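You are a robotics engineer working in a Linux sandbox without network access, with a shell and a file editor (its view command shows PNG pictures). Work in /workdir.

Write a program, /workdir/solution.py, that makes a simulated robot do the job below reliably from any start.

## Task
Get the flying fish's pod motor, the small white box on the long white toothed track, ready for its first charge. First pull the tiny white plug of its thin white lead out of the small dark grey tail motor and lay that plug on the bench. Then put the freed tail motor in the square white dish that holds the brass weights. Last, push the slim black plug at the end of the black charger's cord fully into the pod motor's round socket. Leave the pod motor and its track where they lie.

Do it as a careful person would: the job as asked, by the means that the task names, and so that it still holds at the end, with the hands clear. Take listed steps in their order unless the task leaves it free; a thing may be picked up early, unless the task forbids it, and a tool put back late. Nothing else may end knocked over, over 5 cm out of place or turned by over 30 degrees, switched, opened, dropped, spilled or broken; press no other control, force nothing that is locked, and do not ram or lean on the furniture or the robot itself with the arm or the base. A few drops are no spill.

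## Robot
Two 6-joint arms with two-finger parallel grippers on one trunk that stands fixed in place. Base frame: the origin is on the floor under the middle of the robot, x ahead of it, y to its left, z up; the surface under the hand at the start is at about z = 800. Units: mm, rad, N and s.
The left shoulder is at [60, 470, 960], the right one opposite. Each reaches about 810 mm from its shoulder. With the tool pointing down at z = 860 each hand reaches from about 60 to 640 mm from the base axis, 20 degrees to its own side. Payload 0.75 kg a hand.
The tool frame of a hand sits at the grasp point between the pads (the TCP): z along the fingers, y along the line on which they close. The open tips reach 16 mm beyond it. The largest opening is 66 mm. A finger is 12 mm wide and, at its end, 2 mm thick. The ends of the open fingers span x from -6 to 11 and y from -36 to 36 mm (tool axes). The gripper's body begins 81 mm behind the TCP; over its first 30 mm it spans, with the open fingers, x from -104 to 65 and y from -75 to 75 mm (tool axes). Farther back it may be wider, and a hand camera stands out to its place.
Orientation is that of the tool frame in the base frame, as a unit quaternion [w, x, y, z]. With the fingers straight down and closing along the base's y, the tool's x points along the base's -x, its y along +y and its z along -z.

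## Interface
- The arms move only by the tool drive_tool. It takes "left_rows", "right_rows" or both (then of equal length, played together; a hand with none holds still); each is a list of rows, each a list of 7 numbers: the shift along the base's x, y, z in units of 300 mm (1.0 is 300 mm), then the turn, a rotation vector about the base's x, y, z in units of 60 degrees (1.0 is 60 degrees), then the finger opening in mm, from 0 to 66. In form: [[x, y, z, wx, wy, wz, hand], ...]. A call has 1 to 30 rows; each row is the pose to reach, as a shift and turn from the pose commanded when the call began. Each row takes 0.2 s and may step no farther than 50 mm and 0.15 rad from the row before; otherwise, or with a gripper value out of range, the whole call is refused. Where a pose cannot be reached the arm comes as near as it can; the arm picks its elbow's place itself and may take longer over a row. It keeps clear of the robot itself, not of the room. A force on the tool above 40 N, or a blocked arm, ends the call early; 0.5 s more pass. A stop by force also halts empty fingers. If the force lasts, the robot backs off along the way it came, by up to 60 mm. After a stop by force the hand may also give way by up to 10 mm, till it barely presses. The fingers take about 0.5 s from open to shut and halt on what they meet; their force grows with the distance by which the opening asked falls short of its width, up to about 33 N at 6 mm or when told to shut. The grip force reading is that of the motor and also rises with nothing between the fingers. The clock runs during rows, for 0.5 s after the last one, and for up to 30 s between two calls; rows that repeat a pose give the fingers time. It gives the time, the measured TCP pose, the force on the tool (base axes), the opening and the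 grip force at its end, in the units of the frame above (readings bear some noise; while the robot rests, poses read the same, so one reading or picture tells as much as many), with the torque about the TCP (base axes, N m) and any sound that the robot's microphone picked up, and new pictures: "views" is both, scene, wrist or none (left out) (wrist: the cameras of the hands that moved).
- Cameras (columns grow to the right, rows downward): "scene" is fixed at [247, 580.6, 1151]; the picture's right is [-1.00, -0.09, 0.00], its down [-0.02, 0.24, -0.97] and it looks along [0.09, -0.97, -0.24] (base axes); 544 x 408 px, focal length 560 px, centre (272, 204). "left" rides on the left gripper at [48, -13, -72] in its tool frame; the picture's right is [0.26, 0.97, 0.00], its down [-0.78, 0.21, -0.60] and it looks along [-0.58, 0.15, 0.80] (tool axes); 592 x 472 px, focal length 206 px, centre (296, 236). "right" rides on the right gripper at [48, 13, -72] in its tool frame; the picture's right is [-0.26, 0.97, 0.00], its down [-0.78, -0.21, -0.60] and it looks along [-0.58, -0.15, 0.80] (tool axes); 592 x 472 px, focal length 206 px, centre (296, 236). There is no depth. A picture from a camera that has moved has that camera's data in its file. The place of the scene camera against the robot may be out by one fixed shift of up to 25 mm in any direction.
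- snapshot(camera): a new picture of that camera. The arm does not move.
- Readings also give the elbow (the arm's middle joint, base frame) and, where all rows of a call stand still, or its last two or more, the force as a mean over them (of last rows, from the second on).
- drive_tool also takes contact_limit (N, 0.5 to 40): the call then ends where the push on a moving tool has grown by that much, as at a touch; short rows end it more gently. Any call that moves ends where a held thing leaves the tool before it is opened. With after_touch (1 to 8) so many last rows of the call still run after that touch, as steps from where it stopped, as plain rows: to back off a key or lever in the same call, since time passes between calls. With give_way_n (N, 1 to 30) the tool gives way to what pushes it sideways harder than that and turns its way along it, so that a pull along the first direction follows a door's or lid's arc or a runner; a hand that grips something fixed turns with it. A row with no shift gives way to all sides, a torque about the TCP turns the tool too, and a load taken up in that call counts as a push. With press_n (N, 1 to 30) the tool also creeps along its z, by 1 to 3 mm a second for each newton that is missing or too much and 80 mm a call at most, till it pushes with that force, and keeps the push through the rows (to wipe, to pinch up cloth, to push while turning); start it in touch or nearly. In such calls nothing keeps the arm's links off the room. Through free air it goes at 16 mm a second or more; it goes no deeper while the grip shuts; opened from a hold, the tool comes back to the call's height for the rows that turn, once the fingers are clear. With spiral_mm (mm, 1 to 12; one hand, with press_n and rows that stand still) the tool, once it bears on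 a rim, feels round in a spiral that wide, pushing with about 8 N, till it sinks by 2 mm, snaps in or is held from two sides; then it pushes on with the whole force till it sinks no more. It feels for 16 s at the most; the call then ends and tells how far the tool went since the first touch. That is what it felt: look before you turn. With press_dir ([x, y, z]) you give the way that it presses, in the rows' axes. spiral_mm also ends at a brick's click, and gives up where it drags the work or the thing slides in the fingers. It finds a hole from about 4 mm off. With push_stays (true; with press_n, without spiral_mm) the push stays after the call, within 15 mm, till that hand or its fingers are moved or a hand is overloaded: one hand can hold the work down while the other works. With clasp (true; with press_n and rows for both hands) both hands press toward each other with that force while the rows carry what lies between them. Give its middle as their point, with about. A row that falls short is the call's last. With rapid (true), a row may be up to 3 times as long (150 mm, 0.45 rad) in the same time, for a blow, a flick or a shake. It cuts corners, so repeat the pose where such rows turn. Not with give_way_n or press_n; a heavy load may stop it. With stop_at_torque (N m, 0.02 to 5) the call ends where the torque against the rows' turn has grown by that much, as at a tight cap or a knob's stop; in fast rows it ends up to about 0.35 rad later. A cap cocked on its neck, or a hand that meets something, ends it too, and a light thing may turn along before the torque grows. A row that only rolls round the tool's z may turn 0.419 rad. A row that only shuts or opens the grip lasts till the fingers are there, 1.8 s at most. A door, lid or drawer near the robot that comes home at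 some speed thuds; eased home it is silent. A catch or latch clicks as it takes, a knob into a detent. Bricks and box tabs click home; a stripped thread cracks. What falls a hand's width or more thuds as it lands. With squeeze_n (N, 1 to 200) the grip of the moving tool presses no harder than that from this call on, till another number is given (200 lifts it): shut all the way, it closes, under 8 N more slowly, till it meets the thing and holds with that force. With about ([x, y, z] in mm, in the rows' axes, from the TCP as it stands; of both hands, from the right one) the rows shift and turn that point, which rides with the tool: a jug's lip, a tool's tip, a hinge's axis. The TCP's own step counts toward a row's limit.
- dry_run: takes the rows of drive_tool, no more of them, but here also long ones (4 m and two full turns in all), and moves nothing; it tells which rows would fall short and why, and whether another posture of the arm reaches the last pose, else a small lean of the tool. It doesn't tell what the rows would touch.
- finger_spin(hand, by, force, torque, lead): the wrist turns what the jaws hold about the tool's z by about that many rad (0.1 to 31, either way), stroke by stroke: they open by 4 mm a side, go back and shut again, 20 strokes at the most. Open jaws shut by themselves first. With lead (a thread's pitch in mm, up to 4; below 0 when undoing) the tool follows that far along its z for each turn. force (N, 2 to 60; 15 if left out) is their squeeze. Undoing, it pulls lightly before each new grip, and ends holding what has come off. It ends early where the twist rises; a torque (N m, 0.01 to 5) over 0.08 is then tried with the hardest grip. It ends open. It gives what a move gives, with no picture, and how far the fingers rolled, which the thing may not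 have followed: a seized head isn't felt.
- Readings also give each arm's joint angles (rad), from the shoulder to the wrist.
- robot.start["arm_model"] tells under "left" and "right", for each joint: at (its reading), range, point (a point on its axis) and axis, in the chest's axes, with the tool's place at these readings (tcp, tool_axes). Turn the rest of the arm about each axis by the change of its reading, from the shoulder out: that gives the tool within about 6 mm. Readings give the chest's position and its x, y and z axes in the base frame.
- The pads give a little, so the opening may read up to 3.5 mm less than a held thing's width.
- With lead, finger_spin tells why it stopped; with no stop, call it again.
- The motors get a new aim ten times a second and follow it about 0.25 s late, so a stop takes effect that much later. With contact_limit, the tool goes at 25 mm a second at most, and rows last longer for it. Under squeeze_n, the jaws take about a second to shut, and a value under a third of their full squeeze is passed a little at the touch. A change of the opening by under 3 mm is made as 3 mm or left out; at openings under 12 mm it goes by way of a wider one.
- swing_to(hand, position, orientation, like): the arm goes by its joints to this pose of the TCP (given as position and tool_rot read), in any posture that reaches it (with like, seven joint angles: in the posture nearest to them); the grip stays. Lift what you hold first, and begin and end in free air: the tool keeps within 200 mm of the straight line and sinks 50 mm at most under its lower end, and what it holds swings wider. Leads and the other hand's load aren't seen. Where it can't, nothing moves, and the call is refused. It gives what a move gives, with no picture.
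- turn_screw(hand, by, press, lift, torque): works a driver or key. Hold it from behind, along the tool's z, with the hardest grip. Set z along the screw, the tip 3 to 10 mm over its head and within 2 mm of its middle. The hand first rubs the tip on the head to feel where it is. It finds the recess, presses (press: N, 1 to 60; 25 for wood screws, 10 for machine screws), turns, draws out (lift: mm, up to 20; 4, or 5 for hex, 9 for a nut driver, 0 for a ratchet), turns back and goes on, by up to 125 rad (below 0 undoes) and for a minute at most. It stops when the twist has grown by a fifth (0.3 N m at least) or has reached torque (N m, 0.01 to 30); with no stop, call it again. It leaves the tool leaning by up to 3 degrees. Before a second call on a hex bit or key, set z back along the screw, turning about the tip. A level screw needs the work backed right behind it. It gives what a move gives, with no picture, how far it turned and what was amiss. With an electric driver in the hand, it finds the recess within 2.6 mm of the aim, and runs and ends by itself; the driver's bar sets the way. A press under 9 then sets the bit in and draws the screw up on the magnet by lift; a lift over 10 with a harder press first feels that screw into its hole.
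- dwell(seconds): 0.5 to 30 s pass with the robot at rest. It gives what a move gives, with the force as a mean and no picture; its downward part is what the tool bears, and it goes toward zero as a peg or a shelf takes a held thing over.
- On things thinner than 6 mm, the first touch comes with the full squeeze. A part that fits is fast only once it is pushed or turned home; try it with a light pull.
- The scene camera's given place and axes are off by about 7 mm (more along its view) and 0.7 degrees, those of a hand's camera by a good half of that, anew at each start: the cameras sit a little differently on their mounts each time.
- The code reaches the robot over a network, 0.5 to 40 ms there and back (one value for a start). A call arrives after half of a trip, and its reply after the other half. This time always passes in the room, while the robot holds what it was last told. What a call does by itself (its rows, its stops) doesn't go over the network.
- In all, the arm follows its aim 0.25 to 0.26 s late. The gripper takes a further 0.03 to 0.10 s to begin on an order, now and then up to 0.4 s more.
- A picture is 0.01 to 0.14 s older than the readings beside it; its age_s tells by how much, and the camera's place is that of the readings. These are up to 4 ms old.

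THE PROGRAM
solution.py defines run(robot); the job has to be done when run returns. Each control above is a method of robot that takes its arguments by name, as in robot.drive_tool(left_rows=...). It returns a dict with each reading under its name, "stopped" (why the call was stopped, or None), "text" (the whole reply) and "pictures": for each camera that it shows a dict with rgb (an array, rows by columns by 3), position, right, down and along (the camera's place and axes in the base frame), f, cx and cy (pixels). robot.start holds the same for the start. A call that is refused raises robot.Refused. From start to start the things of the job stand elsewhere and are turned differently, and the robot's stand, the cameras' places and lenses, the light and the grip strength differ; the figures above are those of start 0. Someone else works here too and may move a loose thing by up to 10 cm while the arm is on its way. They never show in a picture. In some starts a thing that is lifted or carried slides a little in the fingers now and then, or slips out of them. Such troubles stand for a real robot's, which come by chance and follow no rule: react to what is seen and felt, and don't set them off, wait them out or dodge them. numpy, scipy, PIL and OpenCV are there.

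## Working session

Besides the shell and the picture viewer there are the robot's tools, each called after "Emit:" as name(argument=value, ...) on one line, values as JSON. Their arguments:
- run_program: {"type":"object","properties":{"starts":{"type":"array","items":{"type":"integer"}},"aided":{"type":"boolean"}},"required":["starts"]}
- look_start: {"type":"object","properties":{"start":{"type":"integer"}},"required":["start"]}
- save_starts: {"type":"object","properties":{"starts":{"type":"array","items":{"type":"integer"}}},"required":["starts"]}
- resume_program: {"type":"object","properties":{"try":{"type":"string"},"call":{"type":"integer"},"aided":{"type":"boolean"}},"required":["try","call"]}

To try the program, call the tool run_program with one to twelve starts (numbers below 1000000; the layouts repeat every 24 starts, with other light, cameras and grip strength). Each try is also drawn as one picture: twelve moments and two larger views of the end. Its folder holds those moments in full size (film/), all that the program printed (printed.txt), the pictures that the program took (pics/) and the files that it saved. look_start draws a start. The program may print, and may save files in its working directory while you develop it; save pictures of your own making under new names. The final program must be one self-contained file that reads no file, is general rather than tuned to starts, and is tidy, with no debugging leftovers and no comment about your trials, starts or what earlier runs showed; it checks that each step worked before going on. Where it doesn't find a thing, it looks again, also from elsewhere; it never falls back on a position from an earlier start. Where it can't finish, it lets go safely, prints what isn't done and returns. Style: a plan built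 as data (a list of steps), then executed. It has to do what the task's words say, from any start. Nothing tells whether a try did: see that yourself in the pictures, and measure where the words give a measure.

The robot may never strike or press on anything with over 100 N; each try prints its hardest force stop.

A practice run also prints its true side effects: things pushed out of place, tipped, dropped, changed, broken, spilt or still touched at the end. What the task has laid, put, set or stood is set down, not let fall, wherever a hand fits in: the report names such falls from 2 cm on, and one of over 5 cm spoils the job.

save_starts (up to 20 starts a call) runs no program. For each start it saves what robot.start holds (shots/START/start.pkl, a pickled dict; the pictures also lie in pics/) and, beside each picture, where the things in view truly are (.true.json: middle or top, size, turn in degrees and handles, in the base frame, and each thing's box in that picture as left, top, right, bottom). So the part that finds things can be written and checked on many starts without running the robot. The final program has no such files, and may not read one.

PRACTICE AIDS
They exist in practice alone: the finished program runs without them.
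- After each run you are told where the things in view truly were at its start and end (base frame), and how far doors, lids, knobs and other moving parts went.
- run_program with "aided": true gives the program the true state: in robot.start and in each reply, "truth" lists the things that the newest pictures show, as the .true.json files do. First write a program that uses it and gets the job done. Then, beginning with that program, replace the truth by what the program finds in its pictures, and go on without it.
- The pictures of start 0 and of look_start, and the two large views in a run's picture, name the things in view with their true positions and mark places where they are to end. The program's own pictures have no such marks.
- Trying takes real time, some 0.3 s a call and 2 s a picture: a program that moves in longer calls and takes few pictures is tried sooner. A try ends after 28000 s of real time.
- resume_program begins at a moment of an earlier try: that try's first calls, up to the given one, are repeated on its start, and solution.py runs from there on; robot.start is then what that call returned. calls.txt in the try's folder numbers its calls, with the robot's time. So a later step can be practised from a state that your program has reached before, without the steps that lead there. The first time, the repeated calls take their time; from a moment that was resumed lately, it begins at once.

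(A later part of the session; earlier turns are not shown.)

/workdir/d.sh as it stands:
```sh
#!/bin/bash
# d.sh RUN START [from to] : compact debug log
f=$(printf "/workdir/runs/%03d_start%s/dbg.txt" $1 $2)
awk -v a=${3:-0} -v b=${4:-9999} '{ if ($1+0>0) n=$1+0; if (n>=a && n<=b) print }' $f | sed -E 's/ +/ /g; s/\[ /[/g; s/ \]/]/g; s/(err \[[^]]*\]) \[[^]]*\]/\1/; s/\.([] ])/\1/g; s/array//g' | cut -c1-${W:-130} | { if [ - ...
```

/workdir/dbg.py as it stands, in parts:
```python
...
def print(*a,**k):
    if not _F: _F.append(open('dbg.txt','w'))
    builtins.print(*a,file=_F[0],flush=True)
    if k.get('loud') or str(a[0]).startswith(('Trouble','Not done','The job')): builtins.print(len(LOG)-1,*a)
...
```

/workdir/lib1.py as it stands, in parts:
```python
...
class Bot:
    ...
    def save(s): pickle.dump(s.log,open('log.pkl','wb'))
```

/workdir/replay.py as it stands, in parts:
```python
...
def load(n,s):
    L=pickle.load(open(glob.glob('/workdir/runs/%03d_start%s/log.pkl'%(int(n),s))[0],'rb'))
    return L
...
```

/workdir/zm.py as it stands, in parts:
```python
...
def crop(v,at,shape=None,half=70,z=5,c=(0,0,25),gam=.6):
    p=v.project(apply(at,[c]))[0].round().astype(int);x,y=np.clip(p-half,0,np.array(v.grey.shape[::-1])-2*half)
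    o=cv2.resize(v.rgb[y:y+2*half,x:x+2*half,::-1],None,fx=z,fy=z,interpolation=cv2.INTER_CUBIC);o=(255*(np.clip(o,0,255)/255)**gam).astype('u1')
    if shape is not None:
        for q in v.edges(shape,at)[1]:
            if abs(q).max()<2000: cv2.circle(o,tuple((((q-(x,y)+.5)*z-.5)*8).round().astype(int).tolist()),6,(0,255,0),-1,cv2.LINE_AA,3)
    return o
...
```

Emit:
run_program(starts=[8,9,10,11,12,13])

```text
start 8: the program ran to its end; ended at 412 s after 218 calls; force stops 0; side effects: none; picture: runs/023_start8/film.png
truly, at the start (base frame, mm): tail motor middle [490.0, -130.0, 813.0], turned 0.0 degrees; parts dish middle [498.0, 44.0, 811.0], turned -172.0 degrees; charger plug middle [370.0, -261.0, 805.0], turned 0.0 degrees; pod motor middle [354.0, -24.0, 823.0], turned 0.0 degrees; pod power switch middle [347.0, -16.0, 843.0], slid to 0.0 (shut 0.0, open 6.0); charger cord middle [346.0, -399.0, 803.0]; toothed track middle [350.0, -25.0, 802.0], slid to -0.0 (shut -130.0, open 140.0); rocker arm middle [490.0, -130.0, 840.0], turned to 0.0 degrees (shut 0.0, open 35.0); battery charger middle [509.0, -447.0, 815.0], turned -2.0 degrees; brass ballast weight middle [478.0, 41.0, 811.0], turned -172.0 degrees; brass ballast weight middle [501.0, 24.0, 811.0], turned -172.0 degrees; brass ballast weight middle [515.0, 66.0, 811.0], turned -172.0 degrees; battery lid catch middle [493.0, 177.0, 832.0], slid to 0.0 (shut 0.0, open 7.0); tail lead middle [522.0, -113.0, 804.0]; battery lid middle [496.0, 210.0, 829.0], turned to -0.0 degrees (shut 0.0, open 105.0); dive key middle [536.0, 177.0, 829.0], slid to -0.0 (shut 0.0, open 2.0)
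truly, at the end (base frame, mm): tail motor middle [496.0, 70.0, 817.0], turned 98.0 degrees; parts dish middle [499.0, 43.0, 811.0], turned -173.0 degrees; charger plug middle [346.0, -62.0, 830.0], turned 0.0 degrees; pod motor middle [356.0, -25.0, 823.0], turned 0.0 degrees; charger cord middle [345.0, -356.0, 805.0]; battery lid middle [496.0, 210.0, 829.0], turned to -0.0 degrees (shut 0.0, open 105.0); battery lid catch middle [493.0, 177.0, 832.0], slid to 0.0 (shut 0.0, open 7.0); pod power switch middle [349.0, -18.0, 843.0], slid to 0.0 (shut 0.0, open 6.0); remote control middle [530.0, 210.0, 814.0], turned -90.0 degrees; dive key middle [536.0, 177.0, 829.0], slid to -0.0 (shut 0.0, open 2.0); battery charger middle [509.0, -447.0, 815.0], turned -2.0 degrees; toothed track middle [352.0, -26.0, 802.0], slid to -0.0 (shut -130.0, open 140.0); rocker arm middle [496.0, 70.0, 844.0], turned to 0.0 degrees (shut 0.0, open 35.0); climb key middle [559.0, 177.0, 829.0], slid to -0.0 (shut 0.0, open 2.0); tail lead middle [530.0, -103.0, 803.0]; brass ballast weight middle [479.0, 40.0, 811.0], turned -173.0 degrees
truly, parts that move: pod power switch slides from 0 (shut) to 6 (open) mm: 0 at the start, 0 to 0 on the way, 0 at the end; toothed track slides from -130 (shut) to 140 (open) mm: -0 at the start, -0 to -0 on the way, -0 at the end; rocker arm turns from 0 (shut) to 35 (open) degrees: 0 at the start, 0 to 0 on the way, 0 at the end; battery lid catch slides from 0 (shut) to 7 (open) mm: 0 at the start, 0 to 0 on the way, 0 at the end; battery lid turns from 0 (shut) to 105 (open) degrees: -0 at the start, -0 to -0 on the way, -0 at the end; dive key slides from 0 (shut) to 2 (open) mm: -0 at the start, -0 to -0 on the way, -0 at the end; climb key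 slides from 0 (shut) to 2 (open) mm: -0 at the start, -0 to -0 on the way, -0 at the end; tail right key slides from 0 (shut) to 2 (open) mm: -0 at the start, -0 to -0 on the way, -0 at the end
218 The job is done.

start 9: the program ran to its end; ended at 397 s after 218 calls; force stops 0; side effects: none; picture: runs/023_start9/film.png
truly, at the start (base frame, mm): tail motor middle [490.0, -130.0, 813.0], turned 0.0 degrees; parts dish middle [475.0, 63.0, 811.0], turned 164.0 degrees; charger plug middle [370.0, -261.0, 805.0], turned 0.0 degrees; pod motor middle [354.0, -24.0, 823.0], turned 0.0 degrees; pod power switch middle [347.0, -16.0, 843.0], slid to 0.0 (shut 0.0, open 6.0); toothed track middle [350.0, -25.0, 802.0], slid to -0.0 (shut -130.0, open 140.0); charger cord middle [346.0, -399.0, 803.0]; brass ballast weight middle [456.0, 68.0, 811.0], turned 164.0 degrees; rocker arm middle [490.0, -130.0, 840.0], turned to -0.0 degrees (shut 0.0, open 35.0); brass ballast weight middle [470.0, 44.0, 811.0], turned 164.0 degrees; battery charger middle [509.0, -447.0, 815.0], turned -2.0 degrees; brass ballast weight middle [500.0, 77.0, 811.0], turned 164.0 degrees; battery lid catch middle [493.0, 177.0, 832.0], slid to 0.0 (shut 0.0, open 7.0); battery lid middle [496.0, 210.0, 829.0], turned to -0.0 degrees (shut 0.0, open 105.0); tail lead middle [520.0, -113.0, 804.0]; dive key middle [536.0, 177.0, 829.0], slid to -0.0 (shut 0.0, open 2.0)
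truly, at the end (base frame, mm): tail lead plug middle [474.0, -138.0, 803.0], turned 6.0 degrees; tail motor middle [449.0, 68.0, 817.0], turned -14.0 degrees; parts dish middle [474.0, 62.0, 811.0], turned 165.0 degrees; charger plug middle [348.0, -60.0, 830.0], turned 0.0 degrees; pod motor middle [358.0, -23.0, 823.0], turned 1.0 degrees; charger cord middle [345.0, -355.0, 805.0]; battery lid middle [496.0, 210.0, 829.0], turned to -0.0 degrees (shut 0.0, open 105.0); battery lid catch middle [493.0, 177.0, 832.0], slid to 0.0 (shut 0.0, open 7.0); rocker arm middle [449.0, 68.0, 844.0], turned to -0.0 degrees (shut 0.0, open 35.0); pod power switch middle [351.0, -15.0, 843.0], slid to 0.0 (shut 0.0, open 6.0); tail right key middle [548.0, 231.0, 829.0], slid to -0.0 (shut 0.0, open 2.0); remote control middle [530.0, 210.0, 814.0], turned -90.0 degrees; dive key middle [536.0, 177.0, 829.0], slid to -0.0 (shut 0.0, open 2.0); battery charger middle [509.0, -447.0, 815.0], turned -2.0 degrees; toothed track middle [354.0, -24.0, 802.0], slid to -0.0 (shut -130.0, open 140.0); climb key middle [559.0, 177.0, 829.0], slid to -0.0 (shut 0.0, open 2.0)
truly, parts that move: pod power switch slides from 0 (shut) to 6 (open) mm: 0 at the start, 0 to 0 on the way, 0 at the end; toothed track slides from -130 (shut) to 140 (open) mm: -0 at the start, -0 to -0 on the way, -0 at the end; rocker arm turns from 0 (shut) to 35 (open) degrees: -0 at the start, -0 to -0 on the way, -0 at the end; battery lid catch slides from 0 (shut) to 7 (open) mm: 0 at the start, 0 to 0 on the way, 0 at the end; battery lid turns from 0 (shut) to 105 (open) degrees: -0 at the start, -0 to -0 on the way, -0 at the end; dive key slides from 0 (shut) to 2 (open) mm: -0 at the start, -0 to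 -0 on the way, -0 at the end; climb key slides from 0 (shut) to 2 (open) mm: -0 at the start, -0 to -0 on the way, -0 at the end; remote power switch slides from 0 (shut) to 8 (open) mm: 0 at the start, 0 to 0 on the way, 0 at the end
218 The job is done.

start 10: the program ran to its end; ended at 403 s after 226 calls; force stops 0; side effects: none; picture: runs/023_start10/film.png
truly, at the start (base frame, mm): tail motor middle [490.0, -130.0, 813.0], turned 0.0 degrees; parts dish middle [477.0, 54.0, 811.0], turned -163.0 degrees; charger plug middle [370.0, -261.0, 805.0], turned 0.0 degrees; pod motor middle [354.0, -24.0, 823.0], turned 0.0 degrees; pod power switch middle [347.0, -16.0, 843.0], slid to 0.0 (shut 0.0, open 6.0); toothed track middle [350.0, -25.0, 802.0], slid to -0.0 (shut -130.0, open 140.0); brass ballast weight middle [458.0, 48.0, 811.0], turned -163.0 degrees; brass ballast weight middle [483.0, 35.0, 811.0], turned -163.0 degrees; brass ballast weight middle [490.0, 79.0, 811.0], turned -163.0 degrees; battery lid catch middle [493.0, 177.0, 832.0], slid to 0.0 (shut 0.0, open 7.0); battery lid middle [496.0, 210.0, 829.0], turned to -0.0 degrees (shut 0.0, open 105.0); dive key middle [536.0, 177.0, 829.0], slid to -0.0 (shut 0.0, open 2.0); rocker arm middle [490.0, -130.0, 840.0], turned to -0.0 degrees (shut 0.0, open 35.0); climb key middle [559.0, 177.0, 829.0], slid to -0.0 (shut 0.0, open 2.0); charger cord middle [346.0, -399.0, 803.0]; remote control middle [530.0, 210.0, 814.0], turned -90.0 degrees
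truly, at the end (base frame, mm): tail lead plug middle [481.0, -150.0, 803.0], turned 31.0 degrees; tail motor middle [485.0, 32.0, 817.0], turned 107.0 degrees; parts dish middle [479.0, 55.0, 811.0], turned -163.0 degrees; charger plug middle [349.0, -60.0, 830.0], turned 0.0 degrees; pod motor middle [359.0, -22.0, 823.0], turned 0.0 degrees; charger cord middle [346.0, -354.0, 806.0]; battery lid middle [496.0, 210.0, 829.0], turned to -0.0 degrees (shut 0.0, open 105.0); battery lid catch middle [493.0, 177.0, 832.0], slid to 0.0 (shut 0.0, open 7.0); remote control middle [530.0, 210.0, 814.0], turned -90.0 degrees; dive key middle [536.0, 177.0, 829.0], slid to -0.0 (shut 0.0, open 2.0); pod power switch middle [352.0, -15.0, 843.0], slid to 0.0 (shut 0.0, open 6.0); battery charger middle [509.0, -447.0, 815.0], turned -2.0 degrees; toothed track middle [355.0, -23.0, 802.0], slid to 0.0 (shut -130.0, open 140.0); climb key middle [559.0, 177.0, 829.0], slid to -0.0 (shut 0.0, open 2.0); brass ballast weight middle [492.0, 79.0, 811.0], turned -163.0 degrees; brass ballast weight middle [459.0, 48.0, 811.0], turned -163.0 degrees
truly, parts that move: pod power switch slides from 0 (shut) to 6 (open) mm: 0 at the start, 0 to 0 on the way, 0 at the end; toothed track slides from -130 (shut) to 140 (open) mm: -0 at the start, -0 to -0 on the way, 0 at the end; battery lid catch slides from 0 (shut) to 7 (open) mm: 0 at the start, 0 to 0 on the way, 0 at the end; battery lid turns from 0 (shut) to 105 (open) degrees: -0 at the start, -0 to -0 on the way, -0 at the end; dive key slides from 0 (shut) to 2 (open) mm: -0 at the start, -0 to -0 on the way, -0 at the end; rocker arm turns from 0 (shut) to 35 (open) degrees: -0 at the start, -0.1 to -0 on the way, -0.1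 at the end; climb key slides from 0 (shut) to 2 (open) mm: -0 at the start, -0 to -0 on the way, -0 at the end; remote power switch slides from 0 (shut) to 8 (open) mm: 0 at the start, 0 to 0 on the way, 0 at the end
226 The job is done.

start 11: the program ran to its end; ended at 399 s after 217 calls; force stops 0; side effects: none; picture: runs/023_start11/film.png
truly, at the start (base frame, mm): tail motor middle [490.0, -130.0, 813.0], turned 0.0 degrees; parts dish middle [555.0, 72.0, 811.0], turned -1.0 degrees; charger plug middle [370.0, -261.0, 805.0], turned 0.0 degrees; pod motor middle [354.0, -24.0, 823.0], turned 0.0 degrees; toothed track middle [350.0, -25.0, 802.0], slid to -0.0 (shut -130.0, open 140.0); battery lid catch middle [493.0, 177.0, 832.0], slid to 0.0 (shut 0.0, open 7.0); battery lid middle [496.0, 210.0, 829.0], turned to -0.0 degrees (shut 0.0, open 105.0); rocker arm middle [490.0, -130.0, 840.0], turned to -0.0 degrees (shut 0.0, open 35.0); brass ballast weight middle [535.0, 52.0, 811.0], turned -1.0 degrees; dive key middle [536.0, 177.0, 829.0], slid to -0.0 (shut 0.0, open 2.0); remote power switch middle [527.0, 214.0, 831.0], slid to 0.0 (shut 0.0, open 8.0); brass ballast weight middle [555.0, 92.0, 811.0], turned -1.0 degrees; climb key middle [559.0, 177.0, 829.0], slid to -0.0 (shut 0.0, open 2.0); charger cord middle [346.0, -399.0, 803.0]; remote control middle [530.0, 210.0, 814.0], turned -90.0 degrees; brass ballast weight middle [575.0, 72.0, 811.0], turned -1.0 degrees
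truly, at the end (base frame, mm): tail motor middle [532.0, 71.0, 817.0], turned -1.0 degrees; parts dish middle [556.0, 71.0, 811.0], turned -1.0 degrees; charger plug middle [347.0, -62.0, 830.0], turned 0.0 degrees; pod motor middle [357.0, -25.0, 823.0], turned 0.0 degrees; charger cord middle [345.0, -356.0, 805.0]; battery lid middle [496.0, 210.0, 829.0], turned to -0.0 degrees (shut 0.0, open 105.0); battery lid catch middle [493.0, 177.0, 832.0], slid to 0.0 (shut 0.0, open 7.0); remote power switch middle [527.0, 214.0, 831.0], slid to 0.0 (shut 0.0, open 8.0); pod power switch middle [351.0, -17.0, 843.0], slid to 0.0 (shut 0.0, open 6.0); tail right key middle [548.0, 231.0, 829.0], slid to -0.0 (shut 0.0, open 2.0); remote control middle [530.0, 210.0, 814.0], turned -90.0 degrees; dive key middle [536.0, 177.0, 829.0], slid to -0.0 (shut 0.0, open 2.0); battery charger middle [509.0, -447.0, 815.0], turned -2.0 degrees; toothed track middle [353.0, -26.0, 802.0], slid to -0.0 (shut -130.0, open 140.0); channel switch middle [560.0, 206.0, 831.0], slid to 8.0 (shut 0.0, open 8.0); climb key middle [559.0, 177.0, 829.0], slid to -0.0 (shut 0.0, open 2.0)
truly, parts that move: toothed track slides from -130 (shut) to 140 (open) mm: -0 at the start, -0 to -0 on the way, -0 at the end; battery lid catch slides from 0 (shut) to 7 (open) mm: 0 at the start, 0 to 0 on the way, 0 at the end; battery lid turns from 0 (shut) to 105 (open) degrees: -0 at the start, -0 to -0 on the way, -0 at the end; rocker arm turns from 0 (shut) to 35 (open) degrees: -0 at the start, -0 to -0 on the way, 0 at the end; dive key slides from 0 (shut) to 2 (open) mm: -0 at the start, -0 to -0 on the way, -0 at the end; remote power switch slides from 0 (shut) to 8 (open) mm: 0 at the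 start, 0 to 0 on the way, 0 at the end; climb key slides from 0 (shut) to 2 (open) mm: -0 at the start, -0 to -0 on the way, -0 at the end; channel switch slides from 0 (shut) to 8 (open) mm: 8 at the start, 8 to 8 on the way, 8 at the end
217 The job is done.

start 12: the program ran to its end; ended at 429 s after 248 calls; force stops 0; side effects: none; picture: runs/023_start12/film.png
truly, at the start (base frame, mm): tail motor middle [490.0, -130.0, 813.0], turned 0.0 degrees; parts dish middle [478.0, 60.0, 811.0], turned -127.0 degrees; charger plug middle [370.0, -261.0, 805.0], turned 0.0 degrees; pod motor middle [354.0, -24.0, 823.0], turned 0.0 degrees; pod power switch middle [347.0, -16.0, 843.0], slid to 0.0 (shut 0.0, open 6.0); toothed track middle [350.0, -25.0, 802.0], slid to -0.0 (shut -130.0, open 140.0); brass ballast weight middle [466.0, 44.0, 811.0], turned -127.0 degrees; rocker arm middle [490.0, -130.0, 840.0], turned to 0.0 degrees (shut 0.0, open 35.0); brass ballast weight middle [474.0, 88.0, 811.0], turned -127.0 degrees; charger cord middle [346.0, -399.0, 803.0]; brass ballast weight middle [494.0, 48.0, 811.0], turned -127.0 degrees; battery lid catch middle [493.0, 177.0, 832.0], slid to 0.0 (shut 0.0, open 7.0); battery lid middle [496.0, 210.0, 829.0], turned to -0.0 degrees (shut 0.0, open 105.0); dive key middle [536.0, 177.0, 829.0], slid to -0.0 (shut 0.0, open 2.0); tail lead middle [524.0, -111.0, 804.0]; battery charger middle [509.0, -447.0, 815.0], turned -2.0 degrees
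truly, at the end (base frame, mm): tail motor middle [460.0, 73.0, 817.0], turned -37.0 degrees; parts dish middle [479.0, 58.0, 811.0], turned -127.0 degrees; charger plug middle [346.0, -63.0, 830.0], turned 0.0 degrees; pod motor middle [356.0, -25.0, 823.0], turned 0.0 degrees; charger cord middle [344.0, -356.0, 805.0]; battery lid middle [496.0, 210.0, 829.0], turned to -0.0 degrees (shut 0.0, open 105.0); battery lid catch middle [493.0, 177.0, 832.0], slid to 0.0 (shut 0.0, open 7.0); pod power switch middle [350.0, -18.0, 843.0], slid to 0.0 (shut 0.0, open 6.0); rocker arm middle [460.0, 73.0, 844.0], turned to 0.0 degrees (shut 0.0, open 35.0); tail right key middle [548.0, 231.0, 829.0], slid to -0.0 (shut 0.0, open 2.0); remote control middle [530.0, 210.0, 814.0], turned -90.0 degrees; dive key middle [536.0, 177.0, 829.0], slid to -0.0 (shut 0.0, open 2.0); battery charger middle [509.0, -447.0, 815.0], turned -2.0 degrees; toothed track middle [352.0, -26.0, 802.0], slid to -0.0 (shut -130.0, open 140.0); climb key middle [559.0, 177.0, 829.0], slid to -0.0 (shut 0.0, open 2.0); tail lead middle [522.0, -105.0, 803.0]
truly, parts that move: pod power switch slides from 0 (shut) to 6 (open) mm: 0 at the start, 0 to 0 on the way, 0 at the end; toothed track slides from -130 (shut) to 140 (open) mm: -0 at the start, -0 to -0 on the way, -0 at the end; rocker arm turns from 0 (shut) to 35 (open) degrees: 0 at the start, 0 to 0 on the way, 0 at the end; battery lid catch slides from 0 (shut) to 7 (open) mm: 0 at the start, 0 to 0 on the way, 0 at the end; battery lid turns from 0 (shut) to 105 (open) degrees: -0 at the start, -0 to -0 on the way, -0 at the end; dive key slides from 0 (shut) to 2 (open) mm: -0 at the start, -0 to -0 on the way, -0 at the end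; climb key slides from 0 (shut) to 2 (open) mm: -0 at the start, -0 to -0 on the way, -0 at the end; tail right key slides from 0 (shut) to 2 (open) mm: -0 at the start, -0 to -0 on the way, -0 at the end
248 The job is done.

start 13: the program ran to its end; ended at 411 s after 222 calls; force stops 0; side effects: none; picture: runs/023_start13/film.png
truly, at the start (base frame, mm): tail motor middle [490.0, -130.0, 813.0], turned 0.0 degrees; parts dish middle [458.0, 1.0, 811.0], turned -41.0 degrees; charger plug middle [370.0, -261.0, 805.0], turned 0.0 degrees; pod motor middle [354.0, -24.0, 823.0], turned 0.0 degrees; pod power switch middle [347.0, -16.0, 843.0], slid to 0.0 (shut 0.0, open 6.0); rocker arm middle [490.0, -130.0, 840.0], turned to -0.0 degrees (shut 0.0, open 35.0); toothed track middle [350.0, -25.0, 802.0], slid to -0.0 (shut -130.0, open 140.0); charger cord middle [346.0, -399.0, 803.0]; brass ballast weight middle [430.0, -1.0, 811.0], turned -41.0 degrees; brass ballast weight middle [471.0, 16.0, 811.0], turned -41.0 degrees; brass ballast weight middle [473.0, -12.0, 811.0], turned -41.0 degrees; tail lead middle [521.0, -114.0, 804.0]; battery lid catch middle [493.0, 177.0, 832.0], slid to 0.0 (shut 0.0, open 7.0); battery lid middle [496.0, 210.0, 829.0], turned to -0.0 degrees (shut 0.0, open 105.0); dive key middle [536.0, 177.0, 829.0], slid to -0.0 (shut 0.0, open 2.0); climb key middle [559.0, 177.0, 829.0], slid to -0.0 (shut 0.0, open 2.0)
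truly, at the end (base frame, mm): tail motor middle [443.0, -17.0, 817.0], turned 49.0 degrees; parts dish middle [459.0, 2.0, 811.0], turned -41.0 degrees; charger plug middle [346.0, -62.0, 830.0], turned 0.0 degrees; pod motor middle [357.0, -25.0, 823.0], turned 0.0 degrees; charger cord middle [345.0, -356.0, 805.0]; battery lid middle [496.0, 210.0, 829.0], turned to -0.0 degrees (shut 0.0, open 105.0); battery lid catch middle [493.0, 177.0, 832.0], slid to 0.0 (shut 0.0, open 7.0); pod power switch middle [350.0, -18.0, 843.0], slid to 0.0 (shut 0.0, open 6.0); remote control middle [530.0, 210.0, 814.0], turned -90.0 degrees; battery charger middle [509.0, -447.0, 815.0], turned -2.0 degrees; dive key middle [536.0, 177.0, 829.0], slid to -0.0 (shut 0.0, open 2.0); toothed track middle [353.0, -26.0, 802.0], slid to -0.0 (shut -130.0, open 140.0); climb key middle [559.0, 177.0, 829.0], slid to -0.0 (shut 0.0, open 2.0); rocker arm middle [443.0, -17.0, 844.0], turned to -0.0 degrees (shut 0.0, open 35.0); tail lead middle [525.0, -104.0, 803.0]; brass ballast weight middle [447.0, 20.0, 811.0], turned -41.0 degrees
truly, parts that move: pod power switch slides from 0 (shut) to 6 (open) mm: 0 at the start, 0 to 0 on the way, 0 at the end; rocker arm turns from 0 (shut) to 35 (open) degrees: -0 at the start, -0 to -0 on the way, -0 at the end; toothed track slides from -130 (shut) to 140 (open) mm: -0 at the start, -0 to -0 on the way, -0 at the end; battery lid catch slides from 0 (shut) to 7 (open) mm: 0 at the start, 0 to 0 on the way, 0 at the end; battery lid turns from 0 (shut) to 105 (open) degrees: -0 at the start, -0 to -0 on the way, -0 at the end; dive key slides from 0 (shut) to 2 (open) mm: -0 at the start, -0 to -0 on the way, -0 at the end; climb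 key slides from 0 (shut) to 2 (open) mm: -0 at the start, -0 to -0 on the way, -0 at the end
222 The job is done.
```

View /workdir/runs/023_start12/film.png

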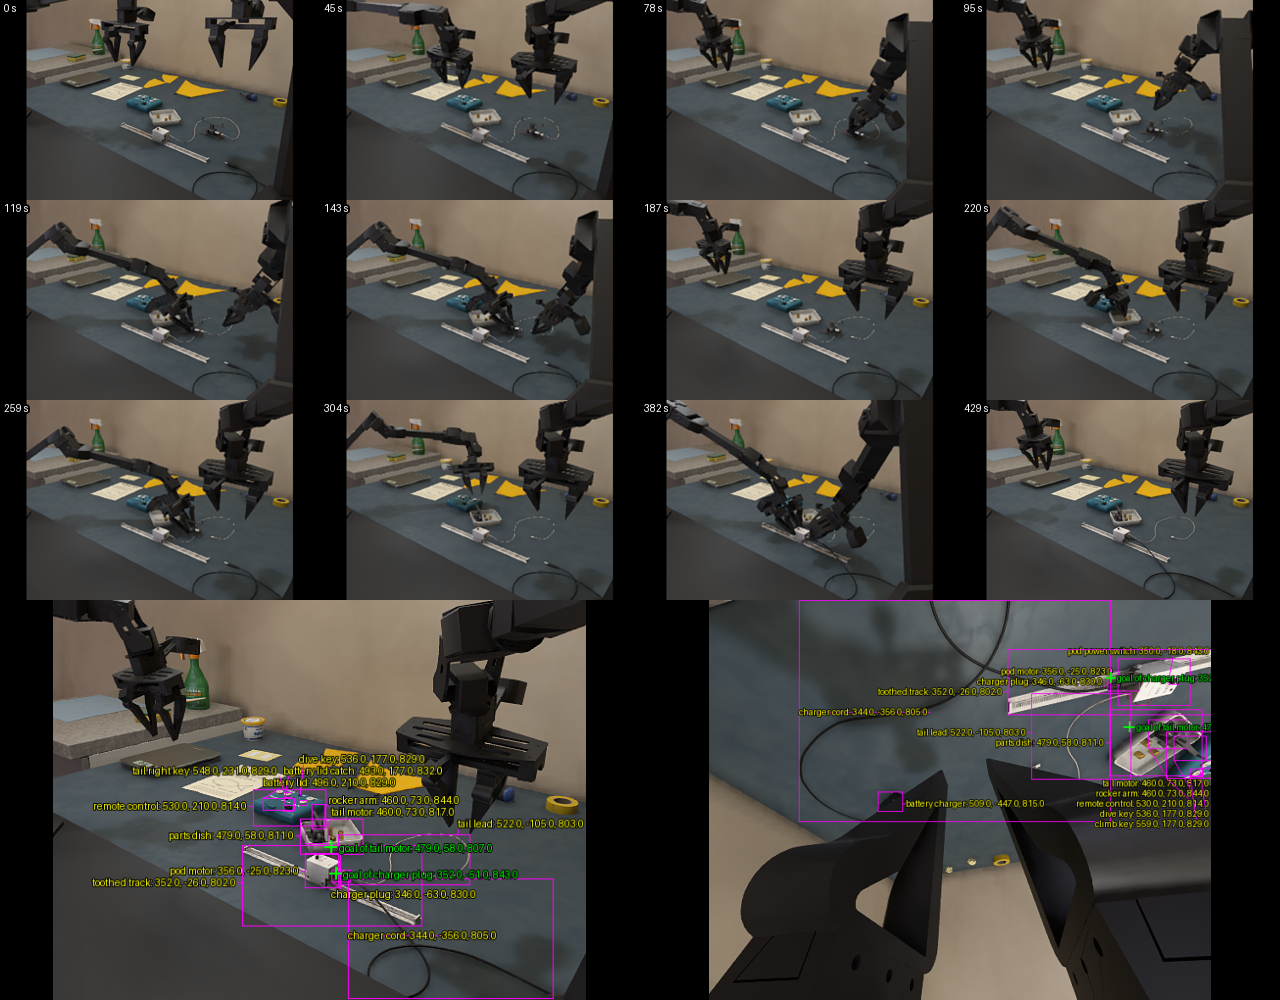

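```bash
cd /workdir; for s in 8 9 10 11 12 13; do echo "--- $s"; W=120 ./d.sh 23 $s | awk '/== enter_socket/{c=1} c' | grep -E "==|REL|!|->" | grep -v fingers | tr '\n' ' ' | cut -c1-900; echo; W=120 ./d.sh 23 $s | awk '/== push t/{c=1} /== check/{c=0} c' | grep -E " mv |fingers" | head -14; done
```

```text
--- 8
== enter_socket t 359.9  REL [-0.3 -5.1 -0.2] [-0.5 -0 0.1]  REL [1.2 -2.1 0.3] [-0.1 0.2 -0.2]  REL [-0.9 -2.8 0.5] [0.1 0 -0.1]  REL [0.6 -2.4 0.8] [0.1 -0.2 0.1]  REL [0.1 -2.8 -0.1] [-0.3 0 0.2]  REL [-0.1 2.1 -0.3] [-0.4 0.2 0.6]  -> True == push_home t 384.5 == push t 384.5  ! 206 None ['heard: snap']  -> True == check_connection t 396.3 == clear_hands t 398.2 

206 mv l n1 t387 [354.6 -12.9 826] err [0.8 0.6 0.1] F [-0 5 4] w 28.9
206 mv r n4 t387 [348.4 -61.1 827.7] err [0.6 -1 -0.2] F [-11 -19 6] w 7.8
207 mv l n1 t388 [354.7 -12.8 826] err [0.1 0.1 -0] F [1 3 4] w 28.9
207 mv r n1 t388 [348.7 -61 827.7] err [0.3 0.1 -0.1] F [-3 -6 6] w 7.8
208 fingers r 24 -> 23.4 0.0 [347.8 -59.9 827.5] F [-7 -7 3]
209 mv r n5 t391 [346.3 -59.9 848.7] err [-1.5 0 -3.8] F [-1 -1 -10] w 23.9
210 mv r n3 t392 [347.4 -76.5 881.5] err [0.9 2.4 3.3] F [12 12 -6] w 23.9
211 fingers l 58 -> 57.7 0.2 [354.5 -12.9 825.9] F [5 -5 3]
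212 mv l n5 t395 [354 -12.4 850.4] err [-0.6 0.5 -0.6] F [-1 1 -9] w 57.7
213 mv l n3 t396 [351.8 6.4 879.6] err [-2.2 -0.2 -0.1] F [12 -15 -5] w 57.7
--- 9
== enter_socket t 350.4  REL [-0.2 -6 -0.3] [-2.8 0 -0.3]  REL [-0.2 -2.3 -0.8] [-0.8 -0 -0.1]  REL [-0.4 3.5 -0.2] [-0.4 -0.5 0.6]  -> True == push_home t 369.0 == push t 369.0  ! 206 None ['heard: snap']  -> True == check_connection t 380.9 == clear_hands t 382.8 

206 mv l n1 t371 [349.8 -5.6 823.9] err [1.7 1 -0.2] F [-1 5 4] w 28.8
206 mv r n4 t371 [342.9 -56.2 827.6] err [1.2 -0.5 0.1] F [-10 -14 5] w 7.8
207 mv l n1 t372 [349.8 -5.6 823.9] err [0 0 0] F [-1 3 3] w 28.8
207 mv r n1 t372 [343 -56.1 827.5] err [0.1 0.1 -0.1] F [-9 -10 4] w 7.8
208 fingers r 24 -> 23.7 0.1 [342.3 -55.3 827.5] F [-9 -9 3]
209 mv r n5 t375 [340.6 -56.6 847.5] err [-1.8 -1.3 -5] F [-1 -0 -9] w 24.0
210 mv r n3 t376 [340.3 -73.4 877.7] err [-0.7 1.7 0.6] F [9 11 -4] w 24.0
211 fingers l 58 -> 57.9 0.2 [349.5 -6.7 823.9] F [4 -2 3]
212 mv l n5 t380 [348.9 -6.3 844] err [-0.6 0.4 -5] F [-0 -2 -8] w 57.9
213 mv l n3 t381 [349.7 10.6 874.4] err [0.3 -2.1 1] F [11 -13 -4] w 57.9
--- 10
== enter_socket t 340.2  REL [0 -3.8 2.3] [-0.2 0.3 -0.3]  REL [0.4 -3 0.4] [-0.6 0.2 -0.2]  REL [1.6 0 -0.2] [-0.4 -0.4 0.3]  -> True == push_home t 353.8 == push t 353.8  REL [1.9 0.1 -3.9] [-0.1 -0.5 0.3]  -> False == enter_socket t 359.1  REL [-0.1 -6.7 2.3] [1.1 0.2 0.2]  REL [0.2 -2.8 1] [0 -0.1 0.1]  REL [0.2 -2.2 0.8] [0.4 -0 -0.1]  REL [-0.5 2.7 -0.1] [-0.5 0.2 -0.2]  -> True == push_home t 375.8 == push t 375.8  ! 214 None ['heard: snap']  -> True == check_connection t 387.4 == clear_hands t 389.2 

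197 mv l n1 t356 [358.1 -7.5 825.3] err [2.2 1.9 -0.2] F [0 8 8] w 28.9
197 mv r n6 t356 [354.6 -61.5 824.7] err [4.3 -7.8 -2.6] F [-11 -31 9] w 8.0
198 mv l n1 t357 [358 -7.5 825.4] err [-0 0 0.1] F [3 2 6] w 28.9
198 mv r n1 t357 [354.6 -61.4 824.7] err [0.1 0.1 -0.1] F [-10 -12 3] w 8.0
201 mv r n3 t361 [351.9 -65 829.7] err [-1.1 2.7 0.3] F [10 12 -9] w 8.0
202 mv r n1 t362 [352.8 -67.9 829.3] err [-0.2 -0.1 -0] F [10 11 -7] w 8.0
205 mv r n3 t366 [353.1 -65.3 828.2] err [0.2 -0.6 0.8] F [-10 -10 2] w 8.0
208 mv r n1 t369 [352.9 -64.4 827.7] err [-0 0.5 0.3] F [-9 -10 2] w 8.0
211 mv r n9 t374 [352.6 -59.5 827] err [-0.2 -3.7 -0.3] F [-11 -17 5] w 8.0
214 mv l n1 t378 [358.6 -7.5 825.4] err [0.3 0.3 0] F [-0 2 5] w 28.9
214 mv r n4 t378 [352.7 -52.6 827.4] err [-0.2 -0.8 0] F [-12 -18 4] w 8.0
215 mv l n1 t379 [358.6 -7.5 825.4] err [0 0 0] F [0 2 5] w 28.9
215 mv r n1 t379 [352.8 -52.5 827.4] err [0.1 0.1 -0] F [-9 -13 5] w 8.0
216 fingers r 24 -> 23.6 0.1 [351.3 -51.6 826.9] F [-7 -9 4]
--- 11
== enter_socket t 354.7  REL [0.8 -5 1.3] [0.5 -0.2 0.2]  REL [0.1 -2.7 -0.6] [-0.4 -0 -0.1]  REL [0.1 2.7 -0.4] [-0.2 0.1 -0.3]  -> True == push_home t 369.4 == push t 369.4  ! 205 None ['heard: snap']  -> True == check_connection t 383.3 == clear_hands t 385.2 

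204 mv l n1 t371 [346.9 -15.8 825] err [0.4 0.4 -0] F [-2 5 4] w 29.0
204 mv r n4 t371 [339.5 -66.7 826.3] err [0.4 -2.7 -1.2] F [-9 -16 4] w 7.6
205 mv l n1 t373 [346.9 -15.9 825] err [0.4 0.3 -0] F [1 4 3] w 29.0
205 mv r n2 t373 [339.7 -64.8 826.4] err [0.7 -0.8 -1.2] F [-7 -13 4] w 7.6
206 mv l n1 t374 [347.1 -15.9 825.1] err [0.2 -0 0.1] F [1 2 5] w 29.0
206 mv r n1 t374 [339.8 -64.7 826.4] err [0 0.1 -0] F [-10 -11 3] w 7.6
207 fingers r 24 -> 23.4 0.0 [339.2 -64.4 826.3] F [1 -0 1]
208 mv r n5 t378 [337.8 -64.4 849.4] err [-1.4 -0 -1.9] F [-1 -1 -10] w 23.8
209 mv r n3 t379 [338.5 -81.4 884.5] err [0.4 0.9 5.1] F [12 12 -5] w 23.8
210 fingers l 58 -> 57.8 0.0 [346.6 -17.4 825] F [3 -3 4]
211 mv l n5 t382 [344.3 -15.9 848.4] err [-2.2 1.5 -1.6] F [-1 1 -9] w 57.8
212 mv l n3 t383 [340 4.7 873.4] err [-4.8 1.5 -4.4] F [12 -13 -6] w 57.8
--- 12
== enter_socket t 362.5  REL [1.8 -5.3 1.1] [-0.2 -0.2 -0.3]  REL [1.7 -3.3 -0.2] [-0.2 -0.4 0.2]  REL [-1.3 -3.2 -0.1] [0.2 0.3 -0.1]  REL [1.1 -3.2 0.8] [-0.1 -0.1 -0.3]  REL [0.5 -3.1 -0.5] [-0 -0.6 -0.1]  REL [-0.1 1.9 -0.5] [-0.3 0 0]  -> True == push_home t 400.6 == push t 400.6  ! 235 None ['heard: snap']  -> True == check_connection t 412.7 == clear_hands t 415.5 

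235 mv l n1 t403 [345.4 -17.6 824.6] err [1.3 0.9 0.3] F [-0 3 4] w 28.7
235 mv r n5 t403 [338.4 -64.7 827.4] err [1.1 -1.9 -0.7] F [-8 -13 6] w 7.9
236 mv l n1 t404 [345.5 -17.6 824.5] err [0.1 -0 -0.1] F [0 2 2] w 28.7
236 mv r n1 t404 [338.4 -64.6 827.3] err [0 0.1 -0.1] F [-8 -9 6] w 7.9
237 fingers r 24 -> 23.4 0.1 [337.5 -64.3 826.6] F [-10 -7 3]
238 mv r n5 t407 [335.4 -65.3 846.6] err [-2 -1.1 -5] F [-2 -1 -9] w 23.8
239 mv r n3 t408 [335.2 -82.2 875.8] err [-0.8 2.4 -0] F [10 12 -5] w 23.8
240 fingers l 58 -> 57.8 0.0 [344.8 -18.3 824.6] F [1 1 2]
241 mv l n5 t411 [342.8 -16.8 847.8] err [-2 1.5 -1.8] F [-3 4 -9] w 57.8
242 mv l n3 t413 [341.6 3 876.4] err [-1.6 0.8 -0.8] F [11 -15 -6] w 57.8
--- 13
== enter_socket t 362.9  REL [-1 -5.8 -0.7] [-1.8 0.6 0.1]  REL [-0.6 -3.7 -0.7] [-0.4 0.3 -0.3]  REL [-0.1 2.2 -0.7] [-0.6 -0.1 0.2]  -> True == push_home t 383.3 == push t 383.3  ! 210 None ['heard: snap']  -> True == check_connection t 395.3 == clear_hands t 397.1 

210 mv l n1 t386 [353.4 -10.7 825] err [0.3 0.3 -0] F [-1 3 4] w 28.8
210 mv r n4 t386 [347.1 -58.8 827.1] err [0.3 -1 -0.7] F [-11 -17 6] w 7.8
211 mv l n1 t386 [353.6 -10.7 825.1] err [0.2 -0 0.1] F [6 -4 5] w 28.8
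211 mv r n1 t386 [347.2 -58.8 827.1] err [0.1 0.1 -0] F [-4 -6 6] w 7.8
212 fingers r 24 -> 23.6 0.0 [346.1 -57.6 827.2] F [-1 -3 5]
213 mv r n5 t390 [344.4 -57.2 851.1] err [-1.7 0.5 -1.1] F [-0 -1 -10] w 23.8
214 mv r n3 t391 [343.8 -73.5 881.4] err [-0.5 2.5 0.8] F [10 12 -6] w 23.8
215 fingers l 58 -> 57.8 0.0 [352.4 -10.3 824.3] F [6 -4 2]
216 mv l n5 t394 [352.4 -10.4 850.6] err [0 -0.1 1.3] F [1 1 -9] w 57.8
217 mv l n3 t395 [351.6 7.9 881.3] err [-0.7 -0.9 1.5] F [11 -13 -6] w 57.8
```

```bash
cd /workdir; ls runs/023_start12 | grep -v '^o[0-9]'; ls runs/023_start12/film; ls shots/0 shots/0/pics; python3 -c "
import json
j=json.load(open('shots/0/pics/000_right.true.json'));print(json.dumps(j)[:1500])"; python3 -c "
from PIL import Image
im=Image.open('runs/023_start12/film.png').crop((53,730,586,930));im.resize((1599,600),Image.LANCZOS).save('v/a.png')"
```

```text
calls.txt
dbg.txt
film
film.png
log.pkl
pics
printed.txt
solution.py
00_0s.png
01_45s.png
02_78s.png
03_95s.png
04_119s.png
05_143s.png
06_187s.png
07_220s.png
08_259s.png
09_304s.png
10_382s.png
11_429s.png
shots/0:
pics
start.pkl

shots/0/pics:
000_left.json
000_left.png
000_left.true.json
000_right.json
000_right.png
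000_right.true.json
000_scene.json
000_scene.png
000_scene.true.json
{"time_s": 0.0, "things": [{"name": "tail motor", "centre": [490.0, -130.0, 813.0], "size": [32.0, 26.0, 76.0], "yaw": 0.0, "tilt": 90, "foot_top_z": [800.0, 826.0]}, {"name": "parts dish", "centre": [459.0, -18.0, 811.0], "size": [100.0, 100.0, 22.0], "yaw": 95.0, "tilt": 0, "foot_top_z": [800.0, 822.0], "box": [421, 145, 483, 185]}, {"name": "charger plug", "centre": [370.0, -261.0, 805.0], "size": [9.0, 9.0, 40.0], "yaw": 0.0, "tilt": 90, "foot_top_z": [800.0, 809.0], "box": [310, 162, 331, 170]}, {"name": "pod motor", "centre": [354.0, -24.0, 823.0], "size": [41.0, 41.0, 53.0], "yaw": 0.0, "tilt": 90, "foot_top_z": [802.0, 844.0], "box": [436, 104, 480, 136]}, {"name": "toothed track", "centre": [350.0, -25.0, 802.0], "moves": "slides", "axis": [0.0, -1.0, 0.0], "now": -0.0, "shut_open": [-130.0, 140.0], "box": [349, 79, 570, 152]}, {"name": "brass ballast weight", "centre": [439.0, -20.0, 811.0], "size": [11.0, 11.0, 14.0], "yaw": 95.0, "tilt": 0, "foot_top_z": [804.0, 818.0], "box": [445, 165, 455, 172]}, {"name": "brass ballast weight", "centre": [457.0, 2.0, 811.0], "size": [11.0, 11.0, 14.0], "yaw": 95.0, "tilt": 0, "foot_top_z": [804.0, 818.0], "box": [455, 171, 465, 178]}, {"name": "brass ballast weight", "centre": [481.0, -36.0, 811.0], "size": [11.0, 11.0, 14.0], "yaw": 95.0, "tilt": 0, "foot_top_z": [804.0, 818.0]}, {"name": "rocker arm", "centre": [490.0, -130.0, 840.0], "moves": "turns", "axis": [0.0, -1.0, 0.0], "pivot": [490.0, -130.0, 831.0], "now": 0.0, "s
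```

View /workdir/v/a.png

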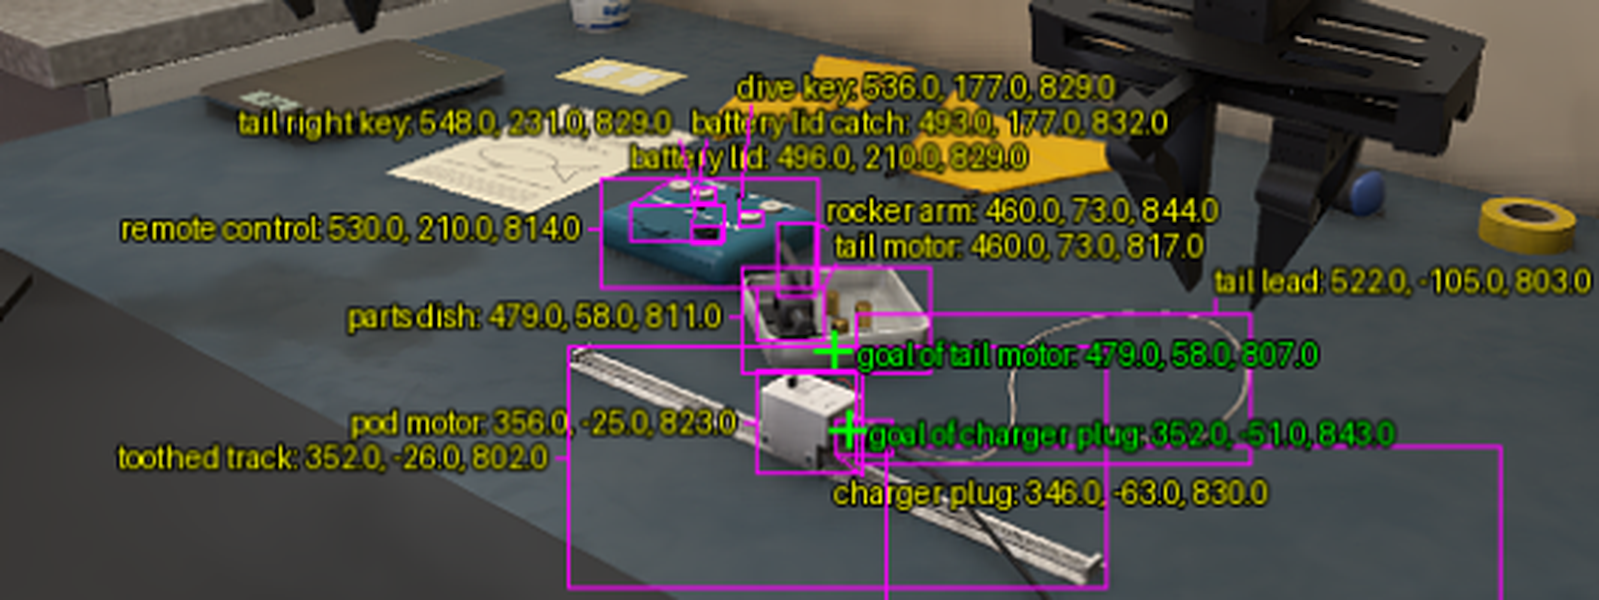

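```bash
cd /workdir; Q=1 W=100 ./d.sh 23 12 | awk '/== connect/{c=1} c' | grep "look r" | cut -c1-60 | tr '\n' ';'; python3 - <<'E'
import pickle,cv2,numpy as np
L=pickle.load(open('runs/023_start12/log.pkl','rb'))
ids=[i for i,(n,k,e) in enumerate(L) if 'right' in e['pictures'] and any(t['name']=='pod motor' and t['ok'] and np.linalg.norm(t['at'][:3,3])<200 for t in e.get('tracks',[]))]
print(ids)
out=[]
for i in (ids[-9],ids[-1]):
    e=L[i][2];im=cv2.imdecode(e['pictures']['right']['rgb'],1)[...,::-1]
    t=[t for t in e['tracks'] if t['name']=='pod motor'][0];p=(t['at']@np.array([0,-25,25,1.]))[:3];u=(p[:2]/p[2]*e['pictures']['right']['f']+(296,236)).astype(int)
    c=im[max(u[1]-50,0):u[1]+50,u[0]-55:u[0]+55];c=cv2.resize(c,(770,700),interpolation=cv2.INTER_CUBIC);out.append((255*(c/255.)**.7).astype('u1'))
cv2.imwrite('v/a.png',np.hstack(out))
E
```

```text
171 look r | char d143 q0.73 s1.00 e2.5/0.9 m0;173 look r | char d114 q0.72 s1.00 e1.1/0.1 m0;176 look r | char d116 q0.72 s1.00 e0.4/0.0 m0;179 look r | char d101 q0.72 s1.00 e0.4/0.1 m0;185 look r | char d101 q0.64 s0.55 e0.8/0.6 m1;188 look r | pod d164 q0.81 s0.57 e4.5/0.7 m1 | char d101 q0;202 look r | pod d144 q0.77 s0.67 e0.9/0.2 m0 | char d101 q0;205 look r | pod d138 q0.75 s0.68 e0.6/0.2 m1 | char d100 q0;214 look r | pod d135 q0.78 s0.66 e0.8/0.2 m0 | char d100 q0;217 look r | pod d136 q0.74 s0.67 e0.5/0.1 m0 | char d100 q0;221 look r | pod d136 q0.78 s0.66 e0.3/0.2 m0 | char d100 q0;230 look r | pod d135 q0.76 s0.67 e0.4/0.2 m0 | char d100 q0;233 look r | pod d133 q0.79 s0.61 e0.5/0.1 m0 | char d100 q0;245 look r | pod d211 q0.70 s0.97 e4.1/0.3 m1 | char d175 q0;[20, 188, 202, 205, 214, 217, 221, 230, 233]
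```

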